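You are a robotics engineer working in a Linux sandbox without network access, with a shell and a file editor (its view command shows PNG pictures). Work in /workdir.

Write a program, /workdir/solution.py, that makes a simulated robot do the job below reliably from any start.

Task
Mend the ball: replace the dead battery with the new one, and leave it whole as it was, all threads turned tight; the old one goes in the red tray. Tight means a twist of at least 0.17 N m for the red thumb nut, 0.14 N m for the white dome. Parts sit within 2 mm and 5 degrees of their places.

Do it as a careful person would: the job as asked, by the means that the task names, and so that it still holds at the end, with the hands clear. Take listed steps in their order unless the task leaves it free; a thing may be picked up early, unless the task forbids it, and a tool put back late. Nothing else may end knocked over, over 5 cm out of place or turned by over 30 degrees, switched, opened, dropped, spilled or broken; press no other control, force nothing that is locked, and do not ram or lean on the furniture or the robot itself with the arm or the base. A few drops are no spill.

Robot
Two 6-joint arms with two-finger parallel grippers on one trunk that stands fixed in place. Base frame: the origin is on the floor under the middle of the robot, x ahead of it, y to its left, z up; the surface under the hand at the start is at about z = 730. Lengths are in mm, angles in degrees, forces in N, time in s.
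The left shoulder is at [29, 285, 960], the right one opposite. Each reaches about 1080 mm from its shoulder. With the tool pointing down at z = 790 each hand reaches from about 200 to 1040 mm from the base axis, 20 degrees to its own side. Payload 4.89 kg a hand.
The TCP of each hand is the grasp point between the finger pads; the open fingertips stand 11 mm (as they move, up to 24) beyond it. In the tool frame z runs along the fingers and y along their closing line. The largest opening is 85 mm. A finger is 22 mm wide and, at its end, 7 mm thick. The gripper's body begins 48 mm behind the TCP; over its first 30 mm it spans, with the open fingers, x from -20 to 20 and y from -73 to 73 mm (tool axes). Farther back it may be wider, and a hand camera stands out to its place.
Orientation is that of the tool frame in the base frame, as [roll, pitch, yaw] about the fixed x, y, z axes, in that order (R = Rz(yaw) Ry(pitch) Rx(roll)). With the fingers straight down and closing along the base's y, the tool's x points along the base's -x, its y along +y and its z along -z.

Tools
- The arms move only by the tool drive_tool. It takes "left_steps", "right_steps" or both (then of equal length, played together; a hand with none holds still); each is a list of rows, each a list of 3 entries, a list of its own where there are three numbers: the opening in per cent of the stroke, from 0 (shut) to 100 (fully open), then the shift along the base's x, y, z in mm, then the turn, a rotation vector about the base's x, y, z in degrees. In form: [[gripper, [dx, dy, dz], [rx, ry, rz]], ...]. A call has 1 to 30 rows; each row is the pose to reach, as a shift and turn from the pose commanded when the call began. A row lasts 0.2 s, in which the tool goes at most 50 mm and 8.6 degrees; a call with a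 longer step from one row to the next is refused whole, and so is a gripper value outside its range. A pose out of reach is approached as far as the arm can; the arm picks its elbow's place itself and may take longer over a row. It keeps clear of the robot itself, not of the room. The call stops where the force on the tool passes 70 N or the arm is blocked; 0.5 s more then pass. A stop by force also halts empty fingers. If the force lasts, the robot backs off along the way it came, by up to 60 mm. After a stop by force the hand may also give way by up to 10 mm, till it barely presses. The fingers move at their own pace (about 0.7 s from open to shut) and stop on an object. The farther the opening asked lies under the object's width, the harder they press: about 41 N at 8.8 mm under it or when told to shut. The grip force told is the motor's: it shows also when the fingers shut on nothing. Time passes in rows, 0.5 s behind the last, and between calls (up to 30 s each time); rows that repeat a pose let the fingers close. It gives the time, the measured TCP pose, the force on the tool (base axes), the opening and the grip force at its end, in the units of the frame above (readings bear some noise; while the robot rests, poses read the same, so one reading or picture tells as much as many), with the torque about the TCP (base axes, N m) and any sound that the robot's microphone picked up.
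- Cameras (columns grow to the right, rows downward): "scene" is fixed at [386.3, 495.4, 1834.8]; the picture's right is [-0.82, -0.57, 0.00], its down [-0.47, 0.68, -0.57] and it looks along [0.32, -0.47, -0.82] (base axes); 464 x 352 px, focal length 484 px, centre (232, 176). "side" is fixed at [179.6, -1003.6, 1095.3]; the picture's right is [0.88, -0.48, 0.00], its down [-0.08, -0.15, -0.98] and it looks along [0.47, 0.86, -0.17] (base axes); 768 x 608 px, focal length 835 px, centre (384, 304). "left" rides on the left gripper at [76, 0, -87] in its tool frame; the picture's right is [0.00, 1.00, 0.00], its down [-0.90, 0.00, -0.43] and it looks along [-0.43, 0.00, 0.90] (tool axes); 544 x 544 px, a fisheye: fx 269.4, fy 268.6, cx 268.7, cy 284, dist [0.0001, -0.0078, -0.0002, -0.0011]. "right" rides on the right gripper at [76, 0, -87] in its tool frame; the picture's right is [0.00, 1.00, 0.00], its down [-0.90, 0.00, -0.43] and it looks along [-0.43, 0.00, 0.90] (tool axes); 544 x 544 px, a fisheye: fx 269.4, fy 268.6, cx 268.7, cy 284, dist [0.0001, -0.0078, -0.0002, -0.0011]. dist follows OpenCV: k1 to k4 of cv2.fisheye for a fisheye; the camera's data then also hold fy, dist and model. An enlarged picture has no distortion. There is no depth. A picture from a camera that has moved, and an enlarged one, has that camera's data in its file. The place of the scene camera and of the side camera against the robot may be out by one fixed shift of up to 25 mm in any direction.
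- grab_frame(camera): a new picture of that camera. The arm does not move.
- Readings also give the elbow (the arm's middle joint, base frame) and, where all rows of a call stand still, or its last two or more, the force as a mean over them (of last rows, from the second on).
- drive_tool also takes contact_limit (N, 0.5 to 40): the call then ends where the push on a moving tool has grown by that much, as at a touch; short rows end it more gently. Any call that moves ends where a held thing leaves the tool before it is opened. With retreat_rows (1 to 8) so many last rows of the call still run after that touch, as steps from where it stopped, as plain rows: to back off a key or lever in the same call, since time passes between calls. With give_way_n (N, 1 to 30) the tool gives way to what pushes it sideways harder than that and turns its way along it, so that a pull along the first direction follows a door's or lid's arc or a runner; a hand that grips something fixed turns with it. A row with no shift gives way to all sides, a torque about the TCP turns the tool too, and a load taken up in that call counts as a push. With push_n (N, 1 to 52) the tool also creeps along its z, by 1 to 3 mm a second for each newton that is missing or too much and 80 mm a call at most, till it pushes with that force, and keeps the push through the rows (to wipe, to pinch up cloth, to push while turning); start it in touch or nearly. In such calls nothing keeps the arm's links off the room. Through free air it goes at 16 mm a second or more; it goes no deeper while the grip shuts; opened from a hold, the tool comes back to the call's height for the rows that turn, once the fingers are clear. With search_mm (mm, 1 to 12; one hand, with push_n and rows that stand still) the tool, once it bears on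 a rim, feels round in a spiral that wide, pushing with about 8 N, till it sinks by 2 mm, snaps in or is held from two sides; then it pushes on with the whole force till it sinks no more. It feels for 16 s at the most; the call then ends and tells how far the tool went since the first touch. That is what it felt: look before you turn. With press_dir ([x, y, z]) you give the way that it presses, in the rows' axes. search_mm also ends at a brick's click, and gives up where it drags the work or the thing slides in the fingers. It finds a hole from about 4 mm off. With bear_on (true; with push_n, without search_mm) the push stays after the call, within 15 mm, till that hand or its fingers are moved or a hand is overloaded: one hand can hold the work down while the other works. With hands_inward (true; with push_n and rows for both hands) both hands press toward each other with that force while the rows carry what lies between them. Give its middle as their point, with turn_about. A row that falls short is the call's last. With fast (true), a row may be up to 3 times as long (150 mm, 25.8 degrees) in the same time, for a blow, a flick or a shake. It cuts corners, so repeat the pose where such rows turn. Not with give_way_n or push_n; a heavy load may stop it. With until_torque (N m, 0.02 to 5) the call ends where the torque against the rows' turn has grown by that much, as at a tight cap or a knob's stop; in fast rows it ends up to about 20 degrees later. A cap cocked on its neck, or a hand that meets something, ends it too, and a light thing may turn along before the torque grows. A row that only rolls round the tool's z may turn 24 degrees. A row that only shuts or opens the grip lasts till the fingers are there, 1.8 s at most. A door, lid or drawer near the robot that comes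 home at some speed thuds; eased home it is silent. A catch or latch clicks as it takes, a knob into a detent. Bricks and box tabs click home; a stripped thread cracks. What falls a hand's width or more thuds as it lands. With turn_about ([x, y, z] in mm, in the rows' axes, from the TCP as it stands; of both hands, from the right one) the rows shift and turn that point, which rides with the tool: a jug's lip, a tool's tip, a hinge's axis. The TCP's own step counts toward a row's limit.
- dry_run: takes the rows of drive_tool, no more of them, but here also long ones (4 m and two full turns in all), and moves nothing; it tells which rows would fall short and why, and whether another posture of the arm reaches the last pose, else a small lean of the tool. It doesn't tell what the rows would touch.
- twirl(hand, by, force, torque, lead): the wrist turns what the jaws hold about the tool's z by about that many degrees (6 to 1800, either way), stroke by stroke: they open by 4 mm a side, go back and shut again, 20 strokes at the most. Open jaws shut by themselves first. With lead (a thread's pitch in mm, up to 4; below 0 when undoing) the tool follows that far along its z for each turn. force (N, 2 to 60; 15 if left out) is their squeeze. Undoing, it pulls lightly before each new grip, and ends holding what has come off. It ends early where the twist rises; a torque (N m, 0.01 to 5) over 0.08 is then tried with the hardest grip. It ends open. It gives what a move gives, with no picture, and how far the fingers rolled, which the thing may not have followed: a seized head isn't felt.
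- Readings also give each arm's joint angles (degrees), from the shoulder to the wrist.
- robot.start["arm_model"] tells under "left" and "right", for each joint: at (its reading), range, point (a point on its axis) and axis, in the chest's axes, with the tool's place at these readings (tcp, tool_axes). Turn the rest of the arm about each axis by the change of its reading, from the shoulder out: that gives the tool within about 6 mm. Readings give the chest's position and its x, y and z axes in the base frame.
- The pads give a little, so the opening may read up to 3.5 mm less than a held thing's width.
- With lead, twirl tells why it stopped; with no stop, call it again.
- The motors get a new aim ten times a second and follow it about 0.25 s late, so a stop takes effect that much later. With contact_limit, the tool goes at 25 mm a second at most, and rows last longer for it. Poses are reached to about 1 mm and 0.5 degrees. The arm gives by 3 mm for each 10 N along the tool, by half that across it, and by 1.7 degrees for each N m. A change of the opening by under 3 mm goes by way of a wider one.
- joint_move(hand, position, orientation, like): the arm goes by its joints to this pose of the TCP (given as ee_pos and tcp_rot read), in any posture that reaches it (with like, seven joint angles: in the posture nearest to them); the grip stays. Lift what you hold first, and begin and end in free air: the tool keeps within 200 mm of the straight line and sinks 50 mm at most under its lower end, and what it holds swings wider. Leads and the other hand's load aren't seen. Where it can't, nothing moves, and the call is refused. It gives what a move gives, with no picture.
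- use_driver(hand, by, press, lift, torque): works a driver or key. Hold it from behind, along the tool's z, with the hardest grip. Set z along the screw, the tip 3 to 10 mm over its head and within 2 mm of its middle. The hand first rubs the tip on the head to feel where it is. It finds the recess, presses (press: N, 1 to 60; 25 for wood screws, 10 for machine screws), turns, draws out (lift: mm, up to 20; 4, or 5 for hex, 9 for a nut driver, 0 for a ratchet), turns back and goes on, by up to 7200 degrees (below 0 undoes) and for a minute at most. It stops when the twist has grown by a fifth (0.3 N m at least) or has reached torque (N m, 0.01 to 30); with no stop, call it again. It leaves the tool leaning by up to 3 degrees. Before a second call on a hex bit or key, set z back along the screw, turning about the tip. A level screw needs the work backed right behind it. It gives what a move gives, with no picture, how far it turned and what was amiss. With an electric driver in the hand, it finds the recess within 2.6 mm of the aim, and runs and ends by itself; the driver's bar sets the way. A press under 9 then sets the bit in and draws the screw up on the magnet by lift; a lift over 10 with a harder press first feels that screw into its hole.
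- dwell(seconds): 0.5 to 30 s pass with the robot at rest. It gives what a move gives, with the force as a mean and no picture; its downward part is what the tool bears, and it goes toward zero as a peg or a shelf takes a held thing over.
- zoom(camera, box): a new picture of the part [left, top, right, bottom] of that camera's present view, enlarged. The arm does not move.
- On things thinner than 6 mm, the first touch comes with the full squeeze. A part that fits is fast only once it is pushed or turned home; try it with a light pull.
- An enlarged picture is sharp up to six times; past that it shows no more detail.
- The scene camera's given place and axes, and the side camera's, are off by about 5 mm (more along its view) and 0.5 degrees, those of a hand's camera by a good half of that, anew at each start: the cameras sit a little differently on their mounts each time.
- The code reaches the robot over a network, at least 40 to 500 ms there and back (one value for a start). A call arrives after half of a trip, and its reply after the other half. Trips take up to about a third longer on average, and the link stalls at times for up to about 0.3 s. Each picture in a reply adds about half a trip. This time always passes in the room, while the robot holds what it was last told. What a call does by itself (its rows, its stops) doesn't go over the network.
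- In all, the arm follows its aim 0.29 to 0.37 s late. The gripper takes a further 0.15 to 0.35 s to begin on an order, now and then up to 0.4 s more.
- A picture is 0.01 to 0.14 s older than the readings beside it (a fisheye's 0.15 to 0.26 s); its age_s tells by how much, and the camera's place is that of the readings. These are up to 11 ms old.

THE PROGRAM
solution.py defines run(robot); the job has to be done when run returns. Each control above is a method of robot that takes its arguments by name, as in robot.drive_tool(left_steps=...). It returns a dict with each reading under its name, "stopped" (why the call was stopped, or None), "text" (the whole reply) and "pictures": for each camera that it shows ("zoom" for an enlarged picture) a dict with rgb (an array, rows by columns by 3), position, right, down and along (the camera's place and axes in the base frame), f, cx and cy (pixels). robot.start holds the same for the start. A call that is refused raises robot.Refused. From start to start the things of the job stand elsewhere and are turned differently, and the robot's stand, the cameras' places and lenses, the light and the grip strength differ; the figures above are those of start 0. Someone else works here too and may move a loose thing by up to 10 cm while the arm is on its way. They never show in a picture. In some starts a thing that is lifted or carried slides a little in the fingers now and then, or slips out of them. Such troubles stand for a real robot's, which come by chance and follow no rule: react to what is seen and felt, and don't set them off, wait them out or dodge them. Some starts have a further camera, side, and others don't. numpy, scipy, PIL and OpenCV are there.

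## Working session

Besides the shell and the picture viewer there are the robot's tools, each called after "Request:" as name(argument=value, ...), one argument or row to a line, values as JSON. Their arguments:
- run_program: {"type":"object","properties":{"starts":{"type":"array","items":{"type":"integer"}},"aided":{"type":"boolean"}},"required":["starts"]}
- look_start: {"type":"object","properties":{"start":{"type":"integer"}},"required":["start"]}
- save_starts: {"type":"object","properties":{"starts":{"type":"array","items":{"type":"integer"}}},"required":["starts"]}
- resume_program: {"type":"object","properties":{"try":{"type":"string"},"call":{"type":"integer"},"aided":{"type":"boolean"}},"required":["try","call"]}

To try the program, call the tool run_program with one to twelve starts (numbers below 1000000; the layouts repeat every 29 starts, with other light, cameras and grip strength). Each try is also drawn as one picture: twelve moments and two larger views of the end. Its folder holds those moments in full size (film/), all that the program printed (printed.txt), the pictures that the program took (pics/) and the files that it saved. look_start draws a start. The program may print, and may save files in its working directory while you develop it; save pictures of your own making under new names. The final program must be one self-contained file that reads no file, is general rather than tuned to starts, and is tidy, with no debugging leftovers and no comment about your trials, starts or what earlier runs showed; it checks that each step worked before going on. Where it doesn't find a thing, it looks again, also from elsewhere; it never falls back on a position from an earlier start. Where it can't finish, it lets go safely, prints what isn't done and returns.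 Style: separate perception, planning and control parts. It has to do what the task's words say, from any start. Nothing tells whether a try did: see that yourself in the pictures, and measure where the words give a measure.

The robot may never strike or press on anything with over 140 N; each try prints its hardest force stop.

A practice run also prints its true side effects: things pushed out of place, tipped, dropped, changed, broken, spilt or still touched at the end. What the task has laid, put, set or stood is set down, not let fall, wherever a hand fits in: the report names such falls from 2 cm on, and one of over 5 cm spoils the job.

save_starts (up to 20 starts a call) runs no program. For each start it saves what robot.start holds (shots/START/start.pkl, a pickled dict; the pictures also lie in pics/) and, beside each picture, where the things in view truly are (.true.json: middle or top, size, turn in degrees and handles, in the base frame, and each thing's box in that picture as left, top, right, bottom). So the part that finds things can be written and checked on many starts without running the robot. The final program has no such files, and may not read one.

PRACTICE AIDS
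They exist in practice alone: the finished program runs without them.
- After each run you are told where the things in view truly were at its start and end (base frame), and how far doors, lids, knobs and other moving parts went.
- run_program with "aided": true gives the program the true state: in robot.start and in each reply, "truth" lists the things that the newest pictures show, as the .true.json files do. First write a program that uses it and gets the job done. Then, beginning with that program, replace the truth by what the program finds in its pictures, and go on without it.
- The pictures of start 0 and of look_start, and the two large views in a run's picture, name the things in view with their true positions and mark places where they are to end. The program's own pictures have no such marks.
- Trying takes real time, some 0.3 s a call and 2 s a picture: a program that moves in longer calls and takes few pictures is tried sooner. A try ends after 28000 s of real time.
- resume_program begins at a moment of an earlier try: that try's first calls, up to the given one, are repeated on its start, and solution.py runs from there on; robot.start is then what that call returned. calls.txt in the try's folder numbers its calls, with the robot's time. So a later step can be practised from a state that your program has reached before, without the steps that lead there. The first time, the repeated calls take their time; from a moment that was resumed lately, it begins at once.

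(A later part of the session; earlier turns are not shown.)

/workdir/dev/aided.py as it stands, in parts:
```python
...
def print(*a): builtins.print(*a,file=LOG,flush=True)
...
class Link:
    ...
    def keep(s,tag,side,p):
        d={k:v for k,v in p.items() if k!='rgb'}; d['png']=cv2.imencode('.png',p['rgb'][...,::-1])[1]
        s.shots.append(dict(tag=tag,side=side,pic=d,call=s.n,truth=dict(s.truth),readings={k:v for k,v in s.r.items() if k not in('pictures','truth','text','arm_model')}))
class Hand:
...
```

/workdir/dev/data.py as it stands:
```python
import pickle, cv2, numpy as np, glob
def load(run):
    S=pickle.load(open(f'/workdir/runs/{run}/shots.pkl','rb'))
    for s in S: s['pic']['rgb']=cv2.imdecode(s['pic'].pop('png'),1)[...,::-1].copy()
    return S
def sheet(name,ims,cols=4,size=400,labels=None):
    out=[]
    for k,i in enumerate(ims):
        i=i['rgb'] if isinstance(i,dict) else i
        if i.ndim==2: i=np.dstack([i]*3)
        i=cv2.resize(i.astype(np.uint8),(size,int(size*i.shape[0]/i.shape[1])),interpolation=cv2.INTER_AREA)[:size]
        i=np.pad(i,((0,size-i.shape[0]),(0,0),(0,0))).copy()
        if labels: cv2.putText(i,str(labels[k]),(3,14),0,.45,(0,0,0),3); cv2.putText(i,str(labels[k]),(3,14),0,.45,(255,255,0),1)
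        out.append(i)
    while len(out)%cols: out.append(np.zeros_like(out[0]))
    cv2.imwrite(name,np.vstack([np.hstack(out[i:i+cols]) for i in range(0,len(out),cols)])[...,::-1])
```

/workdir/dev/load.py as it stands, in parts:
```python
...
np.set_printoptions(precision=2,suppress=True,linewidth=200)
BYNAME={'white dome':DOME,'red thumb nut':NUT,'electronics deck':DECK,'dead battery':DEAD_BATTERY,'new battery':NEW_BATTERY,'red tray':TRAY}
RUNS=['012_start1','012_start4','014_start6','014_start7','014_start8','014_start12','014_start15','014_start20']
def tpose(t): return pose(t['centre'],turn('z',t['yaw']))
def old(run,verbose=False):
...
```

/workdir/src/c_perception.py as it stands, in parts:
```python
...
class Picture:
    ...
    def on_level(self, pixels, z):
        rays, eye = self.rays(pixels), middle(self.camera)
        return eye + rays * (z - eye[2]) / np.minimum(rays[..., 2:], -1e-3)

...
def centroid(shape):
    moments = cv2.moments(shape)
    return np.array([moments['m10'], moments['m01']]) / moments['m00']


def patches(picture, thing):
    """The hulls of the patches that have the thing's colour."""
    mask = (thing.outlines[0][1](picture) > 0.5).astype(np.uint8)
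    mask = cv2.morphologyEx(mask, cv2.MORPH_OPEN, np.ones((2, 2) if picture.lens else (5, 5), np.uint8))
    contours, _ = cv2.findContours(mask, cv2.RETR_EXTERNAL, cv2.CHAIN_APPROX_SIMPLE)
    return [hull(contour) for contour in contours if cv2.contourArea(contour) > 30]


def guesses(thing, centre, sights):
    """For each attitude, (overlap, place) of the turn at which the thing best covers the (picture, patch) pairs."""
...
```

View /tmp/v/a.png

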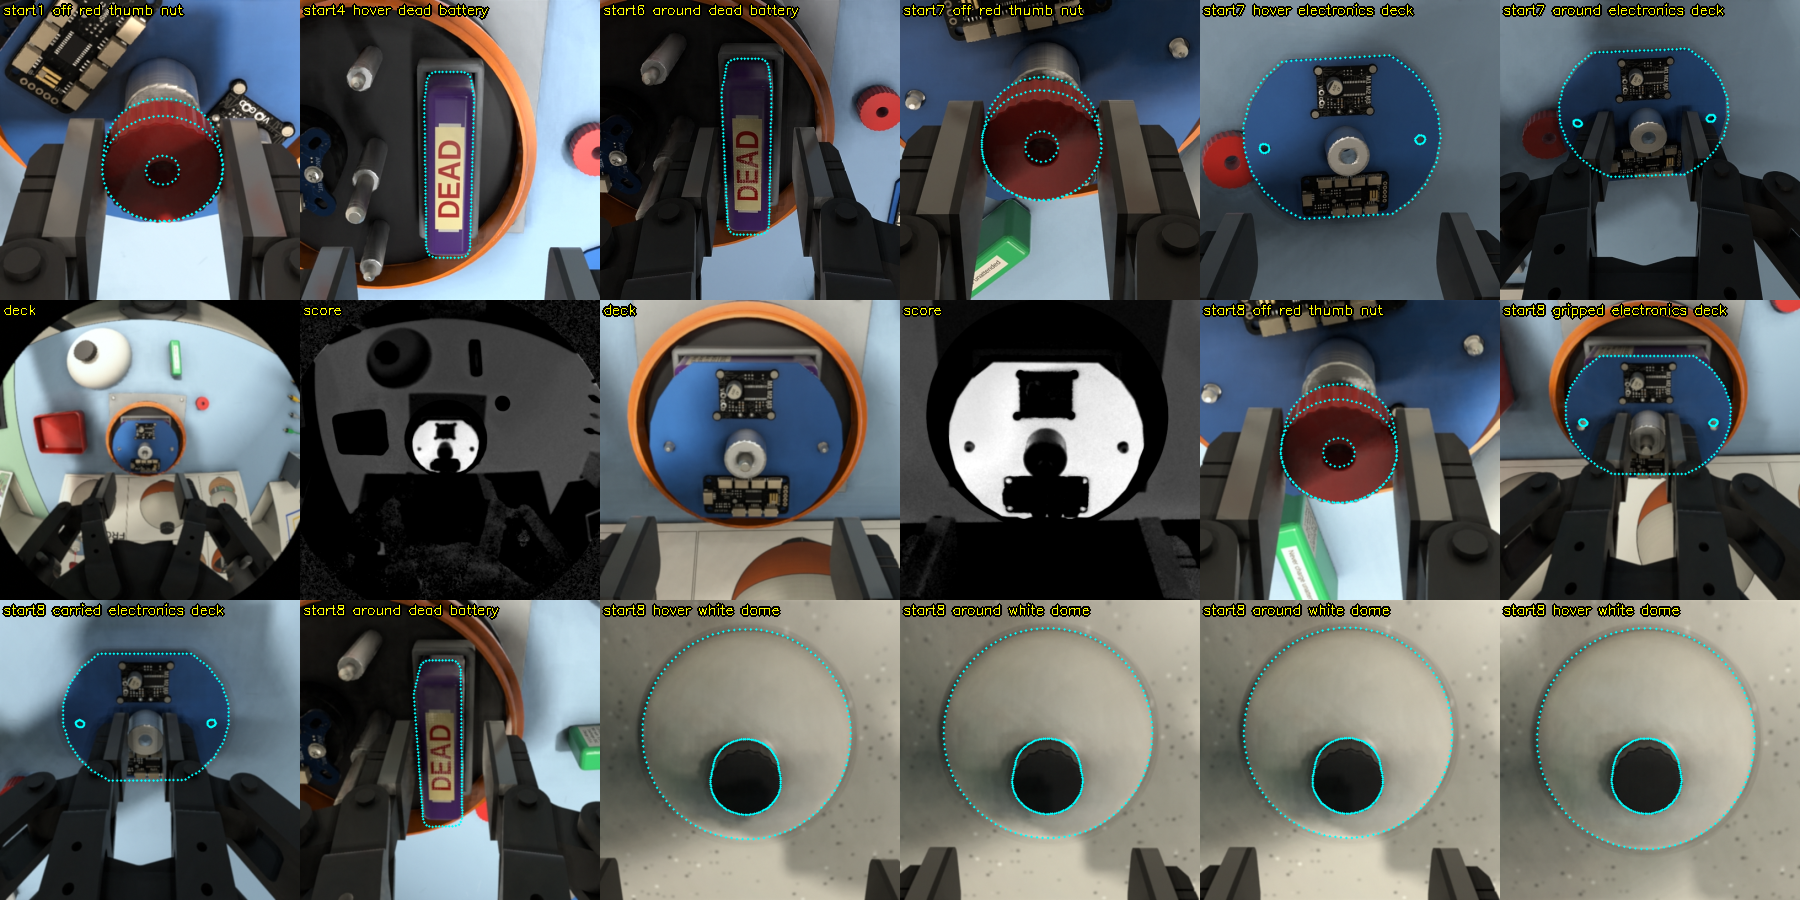

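```bash
cd /workdir; cat > /tmp/t12.py <<'E'
exec(open('/workdir/dev/load.py').read())
import pickle
S=old('014_start8'); s=[s for s in S if s['tag']=='hover electronics deck'][0]; p=s['mk']()
print([(cv2.contourArea(h),centroid(h)) for h in patches(p,DECK)])
B=tpose(S[0]['truth']['white dome']); B[2,3]=730
for h in patches(p,DECK):
    c=p.on_level(centroid(h),828); print(c,list(guesses(DECK,c,[(p,h)])))
st=pickle.load(open('shots/0/start.pkl','rb')); print(st['arm_model']['left']); print(st['chest position'])
print([ (pickle.load(open(f'shots/{k}/start.pkl','rb'))['chest position']) for k in range(0,29,4)])
E
python3 /tmp/t12.py
```

```text
[(3489.5, array([296.36, 264.01])), (4113.5, array([237.22, 257.64]))]
[763.77  12.68 828.  ] [(np.float64(0.3344268775935568), array([[ -0.34,  -0.94,   0.  , 763.77],
       [  0.94,  -0.34,   0.  ,  12.68],
       [  0.  ,   0.  ,   1.  , 834.6 ],
       [  0.  ,   0.  ,   0.  ,   1.  ]]))]
[759.99 -28.74 828.  ] [(np.float64(0.3861069622330203), array([[  0.5 ,  -0.87,   0.  , 759.99],
       [  0.87,   0.5 ,   0.  , -28.74],
       [  0.  ,   0.  ,   1.  , 834.6 ],
       [  0.  ,   0.  ,   0.  ,   1.  ]]))]
{'at': [12.79, 3.47, 0.0, 93.45, 96.92, 90.0, 12.79], 'range': [[-170.0, 170.0], [-95.0, 112.0], [0.0, 0.0], [2.0, 164.0], [-66.0, 273.0], [-170.0, 170.0], [-175.0, 175.0]], 'point': [[60.0, 420.0, 0.0], [29.5, 285.4, 0.0], [29.5, 285.4, 0.0], [83.6, 407.5, 424.2], [463.1, 321.3, 376.9], [434.9, 197.5, 376.9], [532.4, 175.3, 276.9]], 'axis': [[0.0, 0.0, -1.0], [0.2214, 0.9752, 0.0], [0.0, 0.0, 0.0], [0.2214, 0.9752, 0.0], [-0.2214, -0.9752, 0.0], [0.9752, -0.2214, 0.0], [0.0001, 0.0001, 1.0]], 'slides': [False, False, False, False, False, False, False], 'tcp': [532.4, 175.3, 134.9], 'tool_axes': [[-1.0, 0.0, 0.0001], [0.0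, 1.0, -0.0001], [-0.0001, -0.0001, -1.0]]}
[0.1, 0.0, 960.1]
[[0.1, 0.0, 960.1], [-0.0, 0.0, 960.0], [0.0, -0.0, 960.0], [-0.2, -0.1, 960.1], [-0.0, -0.0, 960.0], [-0.1, -0.1, 960.0], [0.1, 0.1, 960.2], [-0.0, -0.1, 959.8]]
```

```bash
cd /workdir; ls; ls src dev runs; cat src/a_geometry.py src/b_things.py
```

```text
dev
pics
runs
shots
solution.py
src
start0
dev:
aided.py
cam0.py
data.py
e1.py
e2.py
e3.py
e4.py
e5.py
e6.py
e7.py
load.py
p0.py
xlib.py

runs:
003_start0
004_start0
005_start0
006_start0
007_start0
008_start0
009_start0
010_start0
011_start0
012_start1
012_start4
013_start10
013_start11
013_start12
013_start2
013_start3
013_start5
013_start6
013_start7
013_start8
013_start9
014_start12
014_start15
014_start20
014_start6
014_start7
014_start8

src:
a_geometry.py
b_things.py
c_perception.py
"""Mends the ball: takes off dome, nut and deck, swaps the battery and puts everything back tight.

The file has five parts: geometry, what is known of the things, perception, planning and control.
Lengths are in mm, angles in degrees. A pose or place is a 4 x 4 matrix.
"""
import itertools
from collections import namedtuple
from dataclasses import dataclass

import cv2
import numpy as np
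from scipy import ndimage
from scipy.optimize import least_squares
from scipy.spatial.transform import Rotation


# ====================================================================================== geometry

LEVEL = np.eye(3)
UP = np.array([0.0, 0.0, 1.0])


def pose(position=(0, 0, 0), rotation=LEVEL):
    matrix = np.eye(4)
    matrix[:3, :3], matrix[:3, 3] = rotation, position
    return matrix


def turn(axes, angles):
    return Rotation.from_euler(axes, angles, degrees=True).as_matrix()


def apply(frame, points):
    return np.asarray(points, float) @ frame[:3, :3].T + frame[:3, 3]


def nudged(frame, change, axes=LEVEL):
    """The pose shifted along and turned about the given axes by six numbers."""
    twist = Rotation.from_rotvec(axes @ change[3:], degrees=True).as_matrix()
    return pose(frame[:3, 3] + axes @ change[:3], twist @ frame[:3, :3])


def raised(frame, height):
    return pose(UP * height) @ frame


def middle(frame):
    return frame[:3, 3]


def wrap(angle):
    return (angle + 180) % 360 - 180


def yaw_of(frame):
    return np.degrees(np.arctan2(frame[1, 0], frame[0, 0]))


def tilt_of(frame):
    return np.degrees(np.arccos(np.clip(frame[2, 2], -1, 1)))


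def gap(a, b):
    """The level distance between points."""
    return np.linalg.norm(np.asarray(a)[..., :2] - np.asarray(b)[..., :2], axis=-1)


def ring(radius, z, count=48):
    angle = np.arange(count) * 2 * np.pi / count
    return np.c_[radius * np.cos(angle), radius * np.sin(angle), np.full(count, float(z))]


def lattice(xs, ys, zs):
    return np.array(list(itertools.product(xs, ys, zs)), float)


def rounded_box(size, radius):
    bulge = lattice(*[(0, 1, 2)] * 3)[1:]
    bulge *= radius / np.linalg.norm(bulge, axis=1, keepdims=True)
    return (lattice(*[(-1, 1)] * 3)[:, None] * (np.array(size) / 2 - radius + bulge)).reshape(-1, 3)


def ramp(value, low, high):
    return np.clip((value - low) / (high - low), 0, 1)


# ==================================================================================== the things
# A look gives each pixel of a picture a number that is high on the thing and low around it.

TABLE_Z = 730
TABLE_TINT = (-0.18, 0.14)


def greenness(picture):
    return np.minimum(-picture.red - 1.1 * picture.blue, -1.5 * picture.red)


def redness(picture):
    return picture.red - 1.8 * np.abs(picture.blue)


def green(picture):
    return ramp(greenness(picture), 0.1, 0.55)


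def not_green(picture):
    return 1 - ramp(greenness(picture), 0.3, 0.9)


def red(picture):
    return ramp(redness(picture), 0.05, 0.5)


def deep_red(picture):
    return 1.5 * ramp(redness(picture), 0.3, 1.1)


def not_red(picture):
    return 1.5 - deep_red(picture)


def purple(picture):
    return ramp(np.minimum(picture.red + 0.9 * picture.blue, 1.5 * picture.blue), 0.1, 0.55)


def blue(picture):
    return ramp(np.minimum(-picture.red, picture.blue), 0.2, 0.44)


def not_blue(picture):
    return 1 - blue(picture)


def bright(picture):
    return 2 * np.log(picture.light + 40)


def dark(picture):
    return -bright(picture)


def white(picture):
    warmth = np.clip(picture.red - picture.blue, -0.4, 0.2)
    return 2.5 * warmth + 0.6 * np.log(picture.light) - 3 * np.maximum(picture.red - 0.2, 0)


def table_top(picture):
    off_red, off_blue = picture.red - TABLE_TINT[0], picture.blue - TABLE_TINT[1]
    return (np.abs(off_blue - off_red - 0.03) < 0.13) & (np.abs(off_blue + off_red) < 0.12) & (picture.light > 45)


@dataclass(frozen=True, eq=False)
class Thing:
    """A thing's make-up, in its own frame: the origin in its middle, z up."""
    name: str
    solid: np.ndarray               # corners of the room that it takes up
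    outlines: tuple                 # (corners of a convex shape, look); the first is its coloured bulk
    is_round: bool = False
    attitudes: tuple = (LEVEL,)     # the ways it can lie that have different outlines
    twins: tuple = (LEVEL,)         # turns that keep its outline, told apart by its marks
    marks: tuple = ()               # (points on a face, that face's normal, look)
    seat: tuple = (0, 0, 0)         # its middle in the ball's frame, whose origin is on the table
    entry: float = 0                # how far over its seat it is clear of what guides it
    grip_width: float = 0           # 0: its own width
    grip_depth: float = 0           # how far the fingertips go below its top
    grip_slack: float = 0           # how much wider the fingers open for it
    pitch: float = 0                # of its thread
    travel: float = 0               # of its thread
    tight: float = 0                # the twist asked for, N m

    @property
    def radius(self):
        return np.linalg.norm(self.solid[:, :2], axis=1).max()


def battery(name, outlines, **rest):
    return Thing(name, lattice((-31.5, 31.5), (-8, 8), (-14, 14)), outlines,
                 attitudes=(LEVEL, turn('x', 90)), seat=(0, -28, 75), entry=16,
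                 grip_depth=14, grip_slack=10, **rest)


KNOB_OUTLINE = (np.r_[ring(15.6, 37), ring(15.6, 21.4)], dark)
SHELL = np.concatenate([ring(60 * np.cos(angle), 60 * np.sin(angle) - 36.3, 72)
                        for angle in np.radians(np.arange(0, 76, 5))])
DECK_PLATE = np.clip(ring(44.1, -6.6, 24), (-99, -38.2, -99), (99, 38.2, 99))
CELL = rounded_box((63, 15.9, 28.1), 3.5)

KNOB = Thing('knob', KNOB_OUTLINE[0], (KNOB_OUTLINE,), is_round=True)
DOME = Thing('white dome', np.r_[ring(60.5, -37), ring(16, 37)], (KNOB_OUTLINE, (SHELL, white)),
             is_round=True, seat=(0, 0, 106), entry=14, grip_width=32, grip_depth=13.5, grip_slack=18,
             pitch=3, travel=3, tight=0.14)
NUT = Thing('red thumb nut', np.r_[ring(12.5, 6), ring(12.5, -4), ring(7, -6)],
            ((np.r_[ring(12.25, 6.1), ring(12.25, -2)], red), (ring(12.2, 6.1), deep_red),
             (ring(3.35, 6.1), not_red)),
            is_round=True, attitudes=(LEVEL, turn('x', 180), turn('x', 90)), seat=(0, 0, 112), entry=14,
            grip_width=25, grip_depth=9.5, grip_slack=16, pitch=1, travel=6, tight=0.17)
DECK = Thing('deck', np.r_[DECK_PLATE - 1.4 * UP, ring(9, 8)],
             ((DECK_PLATE, blue), (ring(2.2, -6.6) + (35, 0, 0), not_blue),
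              (ring(2.2, -6.6) - (35, 0, 0), not_blue)),
             twins=(LEVEL, turn('z', 180)),
             marks=((lattice((-18, -17, 17, 18), range(20, 31, 2), (-5,)), UP, not_blue),),
             seat=(0, 0, 98), entry=29, grip_width=18, grip_depth=11.5, grip_slack=16)
DEAD_BATTERY = battery('dead battery', ((CELL, purple),))
NEW_BATTERY = battery('new battery', ((CELL, green), (lattice((-20.2, 20.2), (-3.6, 3.6), (14,)), not_green)),
                      twins=(LEVEL, turn('z', 180), turn('x', 180), turn('y', 180)),
                      marks=((lattice(range(-8, 9, 2), (-2, 0, 2), (14,)), UP, not_green),
                             (lattice(range(10, 25, 2), (-8,), range(0, 8, 2)), (0, -1, 0), not_green)))
TRAY = Thing('red tray', lattice((-60, 60), (-42.5, 42.5), (-14, 14)),
             ((np.r_[rounded_box((120, 85, 12), 6) + 8 * UP, rounded_box((108, 73, 12), 6) - 8 * UP], red),))
CONTACTS = Thing('battery contacts', lattice((-21, 21), (-32, -24), (0,)),
                 tuple((lattice((x - 4.5, x + 4.5), (-31.5, -24.5), (0,)), bright) for x in (-16, 16)),
                 seat=(0, 0, 61))

BALL_STEPS = ((100, 8), (63, 74), (47, 102), (15, 118))     # radius and height of the open ball on its plate
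BOWL_RADIUS = 60
TRAY_FLOOR = 4


def fingertip(opening):
    """How far the fingertips stand beyond the grasp point."""
    return np.interp(opening, (17, 34, 60, 85), (24.2, 23.0, 18.9, 10.9))


def finger_span(opening, back):
    """How far the outside of a finger is from the tool's axis, so far behind the fingertip."""
    flare = np.interp(back, (0, 8, 25, 45, 70), (8, 13, 19, 39, 60))
    return np.minimum(opening / 2 + flare, 74)
```

```bash
cd /workdir; cat src/c_perception.py
```

```text
# ==================================================================================== perception

Match = namedtuple('Match', 'place quality mount_change')

RESTING = np.array([5, 5, 0.3, 0.05, 0.05, 10])         # how far a pose may be from its guess, by axis
UPRIGHT = np.array([5, 5, 5, 0.5, 0.5, 10])
ANYHOW = np.array([8, 8, 8, 12, 12, 15])
IN_HAND = np.array([1, 0.7, 4, 0.7, 4, 4])
MOUNT = np.array([3, 3, 3, 0.3, 0.3, 0.3])


class Picture:
    """A hand camera's picture, with its colours and the geometry to measure in it."""

    def __init__(self, data, tool, mount, opening, cast):
        self.tool, self.camera, self.opening = tool, tool @ mount, opening
        self.focal = np.array([data['f'], data.get('fy', data['f'])])
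        self.centre = np.array([data['cx'], data['cy']])
        self.lens = [*data['dist'][::-1], 1] if data.get('model') == 'fisheye' else None
        rgb = cv2.GaussianBlur(data['rgb'].astype(np.float32), (0, 0), 0.8) + 6
        self.size = np.array(rgb.shape[1::-1])
        self.light = rgb.mean(axis=2)
        self.red = np.log(rgb[..., 0] / rgb[..., 1]) - cast[0]
        self.blue = np.log(rgb[..., 2] / rgb[..., 1]) - cast[1]

    def project(self, points, mount_change=None):
        camera = self.camera if mount_change is None else nudged(self.camera, mount_change, self.camera[:3, :3])
        local = (np.asarray(points, float) - middle(camera)) @ camera[:3, :3]
        if self.lens is None:
            return self.centre + self.focal * local[..., :2] / local[..., 2:]
        aside = np.linalg.norm(local[..., :2], axis=-1, keepdims=True) + 1e-9
        angle = np.arctan2(aside, local[..., 2:])
        return self.centre + self.focal * local[..., :2] / aside * angle * np.polyval(self.lens, angle ** 2)

    def rays(self, pixels):
        flat = (np.asarray(pixels, float) - self.centre) / self.focal
        aside = np.linalg.norm(flat, axis=-1, keepdims=True) + 1e-9
        angle = np.arctan(aside) if self.lens is None else aside / np.polyval(self.lens, aside ** 2)
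        return np.concatenate([flat / aside * np.sin(angle), np.cos(angle)], axis=-1) @ self.camera[:3, :3].T

    def on_level(self, pixels, z):
        rays, eye = self.rays(pixels), middle(self.camera)
        return eye + rays * (z - eye[2]) / np.minimum(rays[..., 2:], -1e-3)

    def scale(self, point):
        """Pixels to the mm at a point."""
        offset = point - middle(self.camera)
        return self.focal[0] / (offset @ self.camera[:3, 2] if self.lens is None else np.linalg.norm(offset))

    def shows(self, pixels, margin=1.5):
        """Which pixels lie in the picture and aren't covered by the gripper."""
        shown = ((pixels > 3) & (pixels < self.size - 4)).all(axis=-1)
        if self.lens is not None:
            shown &= np.linalg.norm((pixels - self.centre) / self.focal, axis=-1) < 1.05
        rays = self.rays(pixels) @ self.tool[:3, :3]
        eye = apply(np.linalg.inv(self.tool), middle(self.camera))
        for x in (12, 4, -4, -12):
            crossing = eye + rays * (x - eye[0]) / np.minimum(rays[..., :1], -1e-3)
            aside, back = np.abs(crossing[..., 1]), fingertip(self.opening) - crossing[..., 2]
            shown &= ((back < -margin) | (aside > finger_span(self.opening, back) + 1 + margin)
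                      | ((aside < self.opening / 2 - margin) & (back < 55)))
        return shown


def sample(image, pixels):
    return ndimage.map_coordinates(image.astype(np.float32), [pixels[..., 1], pixels[..., 0]],
                                   order=1, mode='nearest')


def colour_cast(picture):
    """How far the camera's colours are off, judged by the pale blue table in a picture with none taken out."""
    pixels = picture.project(lattice(range(600, 900, 10), range(-300, 300, 10), (TABLE_Z,)))
    pixels = pixels[picture.shows(pixels, 6)]
    tints = np.c_[sample(picture.red, pixels), sample(picture.blue, pixels)]
    bluish = tints[(tints[:, 1] - tints[:, 0] > 0.05) & (sample(picture.light, pixels) > 70)]
    return np.median(bluish, axis=0) - TABLE_TINT if len(bluish) > 50 else np.zeros(2)


def outline(picture, corners, place):
    """Points on a convex shape's outline in a picture, in the shape's frame, and the outline's normals."""
    flat = picture.project(apply(place, corners))
    order = cv2.convexHull(flat.astype(np.float32), returnPoints=False)[:, 0]
    order = np.r_[order, order[0]]
    sides = np.diff(flat[order], axis=0)
    lengths = np.linalg.norm(sides, axis=1)
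    run = np.r_[0, np.cumsum(lengths)]
    count = int(np.clip(run[-1] / picture.scale(middle(place)), 20, 120))
    stations = (np.arange(count) + 0.5) / count * run[-1]
    side = np.searchsorted(run, stations) - 1
    share = ((stations - run[side]) / lengths[side])[:, None]
    points = corners[order[side]] * (1 - share) + corners[order[side + 1]] * share
    return points, np.c_[sides[side, 1], -sides[side, 0]] / lengths[side, None]


def edges(picture, image, corners, place, reach, mount_change):
    """Looks across a shape's outline, within reach, for where the image drops.

    Gives the outline's points, normals that turn pixels into mm, the pixels found and which are clear edges.
    """
    points, normals = outline(picture, corners, place)
    pixels, scale = picture.project(apply(place, points), mount_change), picture.scale(middle(place))
    step = max(0.1, 0.3 / scale)
    offsets = np.arange(-reach - 6 * step, reach + 6.5 * step, step)
    profiles = sample(image, pixels[:, None] + normals[:, None] * offsets[:, None] * scale)
    drops = np.lib.stride_tricks.sliding_window_view(profiles, 13, axis=1) @ np.sign(np.arange(6, -7, -1)) / 6
    offsets = offsets[6:-6]
    best = np.argmax(drops * np.exp(-0.5 * (offsets / reach) ** 2), axis=1)[:, None]
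    around = np.clip(best + np.arange(-3, 4), 0, len(offsets) - 1)
    strength = np.take_along_axis(drops, best, axis=1)
    weights = np.maximum(np.take_along_axis(drops, around, axis=1) - 0.6 * strength, 1e-9)
    found = pixels + normals * scale * np.average(offsets[around], axis=1, weights=weights)[:, None]
    shown = picture.shows(pixels) & picture.shows(found)
    return points[shown], normals[shown] / scale, found[shown], strength[shown, 0] > 0.15


def fit(thing, pictures, guess, spread, axes=LEVEL, reaches=(7, 4, 2, 1.2), calibrate=False):
    """Moves a guessed place, and if asked the camera's mount, till the thing's outlines lie on the edges seen.

    The quality is the share of the visible outlines that ends on an edge.
    """
    spread = np.r_[spread, MOUNT] if calibrate else spread
    change = np.zeros(len(spread))
    layers = [(picture, look(picture), corners) for picture in pictures for corners, look in thing.outlines]

    def unpack(change):
        return nudged(guess, change[:6], axes), change[6:] if calibrate else None

    def misses(change):
        place, mount_change = unpack(change)
        return np.concatenate([
            np.where(clear, ((picture.project(apply(place, points), mount_change) - found) * normals).sum(1), 9)
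            for picture, points, normals, found, clear in pairs])

    def residuals(change):
        miss, soft = misses(change), reach / 4
        return np.r_[np.sign(miss) * soft * np.sqrt(np.log1p((miss / soft) ** 2)) / 0.6, change / spread]

    for reach in reaches:
        place, mount_change = unpack(change)
        pairs = [(picture, *edges(picture, image, corners, place, reach, mount_change))
                 for picture, image, corners in layers]
        change = least_squares(residuals, change, method='lm', max_nfev=150).x
    on_edge = np.abs(misses(change)) < reaches[-1] / 2
    place, mount_change = unpack(change)
    return Match(place, on_edge.sum() / max(len(on_edge), 30), mount_change)


def hull(pixels):
    return cv2.convexHull(np.asarray(pixels, np.float32))


def centroid(shape):
    moments = cv2.moments(shape)
    return np.array([moments['m10'], moments['m01']]) / moments['m00']


def patches(picture, thing):
    """The hulls of the patches that have the thing's colour."""
    mask = (thing.outlines[0][1](picture) > 0.5).astype(np.uint8)
    mask = cv2.morphologyEx(mask, cv2.MORPH_OPEN, np.ones((2, 2) if picture.lens else (5, 5), np.uint8))
    contours, _ = cv2.findContours(mask, cv2.RETR_EXTERNAL, cv2.CHAIN_APPROX_SIMPLE)
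    return [hull(contour) for contour in contours if cv2.contourArea(contour) > 30]


def guesses(thing, centre, sights):
    """For each attitude, (overlap, place) of the turn at which the thing best covers the (picture, patch) pairs."""
    corners = thing.outlines[0][0]

    def overlap(place):
        shares = []
        for picture, patch in sights:
            shape = hull(picture.project(apply(place, corners)))
            common, _ = cv2.intersectConvexConvex(shape, patch)
            shares.append(common / (cv2.contourArea(shape) + cv2.contourArea(patch) - common))
        return np.mean(shares)

    for attitude in thing.attitudes:
        yaws = (0,) if thing.is_round and abs(attitude[2, 2]) > 0.9 else range(0, 180, 10)
        turns = [turn('z', yaw) @ attitude for yaw in yaws]
        places = [pose(centre - rotation @ corners.mean(axis=0), rotation) for rotation in turns]
        yield max(((overlap(place), place) for place in places), key=lambda pair: pair[0])


def sightings(thing, picture, table_z, ball):
    """(overlap, rough place) of each patch in a wide picture that could be the thing, on the table or in the ball."""
    if thing is DOME:
        levels = (table_z - DOME.solid[:, 2].min(), table_z + DOME.seat[2])
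        found = [spot_dome([picture], level) for level in levels]
        return [(0.9, place) for place, in_ball in zip(found, (False, True))
                if place is not None and in_ball == (gap(middle(place), middle(ball)) < BOWL_RADIUS)]
    result = []
    for patch in patches(picture, thing):
        centre = picture.on_level(centroid(patch), table_z + thing.seat[2])
        if thing is TRAY or gap(centre, middle(ball)) > BOWL_RADIUS:
            centre = picture.on_level(centroid(patch), table_z - thing.solid[:, 2].min())
        if gap(centre, middle(picture.camera)) < 600:
            result.append(max(guesses(thing, centre, [(picture, patch)]), key=lambda pair: pair[0]))
    return [pair for pair in result if pair[0] > 0.4]


def spot_dome(pictures, z):
    """Where all pictures show a black knob on a white dome whose middle is at this height, or None."""
    spots = lattice(range(450, 1050, 4), range(-450, 450, 4), (z,))
    knob = np.r_[ring(7, 37, 4), ring(0, 33, 1)]
    shell = np.r_[ring(35, 12.5, 6), ring(50, -3, 6)]
    contrast = np.full(len(spots), np.inf)
    for picture in pictures:
        on_knob, on_shell = (picture.project(spots[:, None] + points) for points in (knob, shell))
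        pale = np.where(np.abs(picture.blue - picture.red + 0.1) < 0.3, picture.light, 1)
        ratio = np.percentile(sample(pale, on_shell), 30, axis=1) / sample(picture.light, on_knob).max(axis=1)
        contrast = np.minimum(contrast, ratio * picture.shows(on_knob[:, -1], 4))
    best = np.argmax(contrast)
    if contrast[best] < 1.6:
        return None
    peak = (gap(spots, spots[best]) < 20) & (contrast > 0.7 * contrast[best])
    return pose(spots[peak].mean(axis=0))


def triangulate(sights):
    """The point that the middles of (picture, patch) pairs have in common."""
    across = [np.eye(3) - np.outer(ray, ray) for ray in (picture.rays(centroid(patch)) for picture, patch in sights)]
    return np.linalg.solve(sum(across), sum(a @ middle(picture.camera) for a, (picture, _) in zip(across, sights)))


def level_frame(thing, place):
    """The frame made of the thing's own axes whose z is nearest to up, with x along the pads that would hold it."""
    x, y, z = place[:3, :3].T
    if thing.is_round and abs(z[2]) < 0.7:
        x, z = z, UP - z * z[2]
    elif thing is DECK:
        x = y
    elif abs(y[2]) > abs(z[2]):
        z = y
    z = z * np.sign(z[2]) / np.linalg.norm(z)
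    return pose(middle(place), np.c_[x, np.cross(z, x), z])


def levelled(thing, place):
    """The place with the thing's lean taken out."""
    correction, _ = Rotation.align_vectors([UP], [level_frame(thing, place)[:3, 2]])
    return pose(middle(place), correction.as_matrix() @ place[:3, :3])


def resting_on(thing, place, z):
    return raised(place, z - apply(place, thing.solid)[:, 2].min())


def refined(thing, pictures, match, table_z):
    """The match made exact where the thing proves to stand level, or level on the table."""
    if tilt_of(level_frame(thing, match.place)) > 7:
        return match
    level = levelled(thing, match.place)
    standing = resting_on(thing, level, table_z)
    guess, spread = (standing, RESTING) if abs(standing[2, 3] - level[2, 3]) < 2.5 else (level, UPRIGHT)
    exact = fit(thing, pictures, guess, spread, reaches=(2, 1.2))
    return exact if exact.quality > match.quality - 0.08 else match


def right_way_round(thing, pictures, place):
    """Of the places with the same outline, the one at which the thing's marks are where the pictures show them."""
    def evidence(candidate):
        total = 0
        for picture, (points, normal, look) in itertools.product(pictures, thing.marks):
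            points = apply(candidate, points)
            view = middle(picture.camera) - points.mean(axis=0)
            facing = candidate[:3, :3] @ normal @ view / np.linalg.norm(view)
            total += max(facing - 0.15, 0) * (sample(look(picture), picture.project(points)).mean() - 0.6)
        return total

    return max((place @ pose(rotation=twin) for twin in thing.twins), key=evidence)


def measure(thing, pictures, rough, table_z):
    """The best match of the thing, however it lies near its rough place, in close pictures from two sides."""
    starts = [rough]
    if thing is not DOME:
        sights = []
        for picture in pictures:
            centre, scale = picture.project(middle(rough)), picture.scale(middle(rough))
            near = [patch for patch in patches(picture, thing) if gap(centroid(patch), centre) < 30 * scale]
            sights += [(picture, max(near, key=cv2.contourArea))] if near else []
        if len(sights) == len(pictures):
            starts += [place for _, place in guesses(thing, triangulate(sights), sights)]
    matches = [refined(thing, pictures, fit(thing, pictures, start, ANYHOW), table_z) for start in starts]
    best = max(matches, key=lambda match: match.quality)
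    return best._replace(place=right_way_round(thing, pictures, best.place))
```

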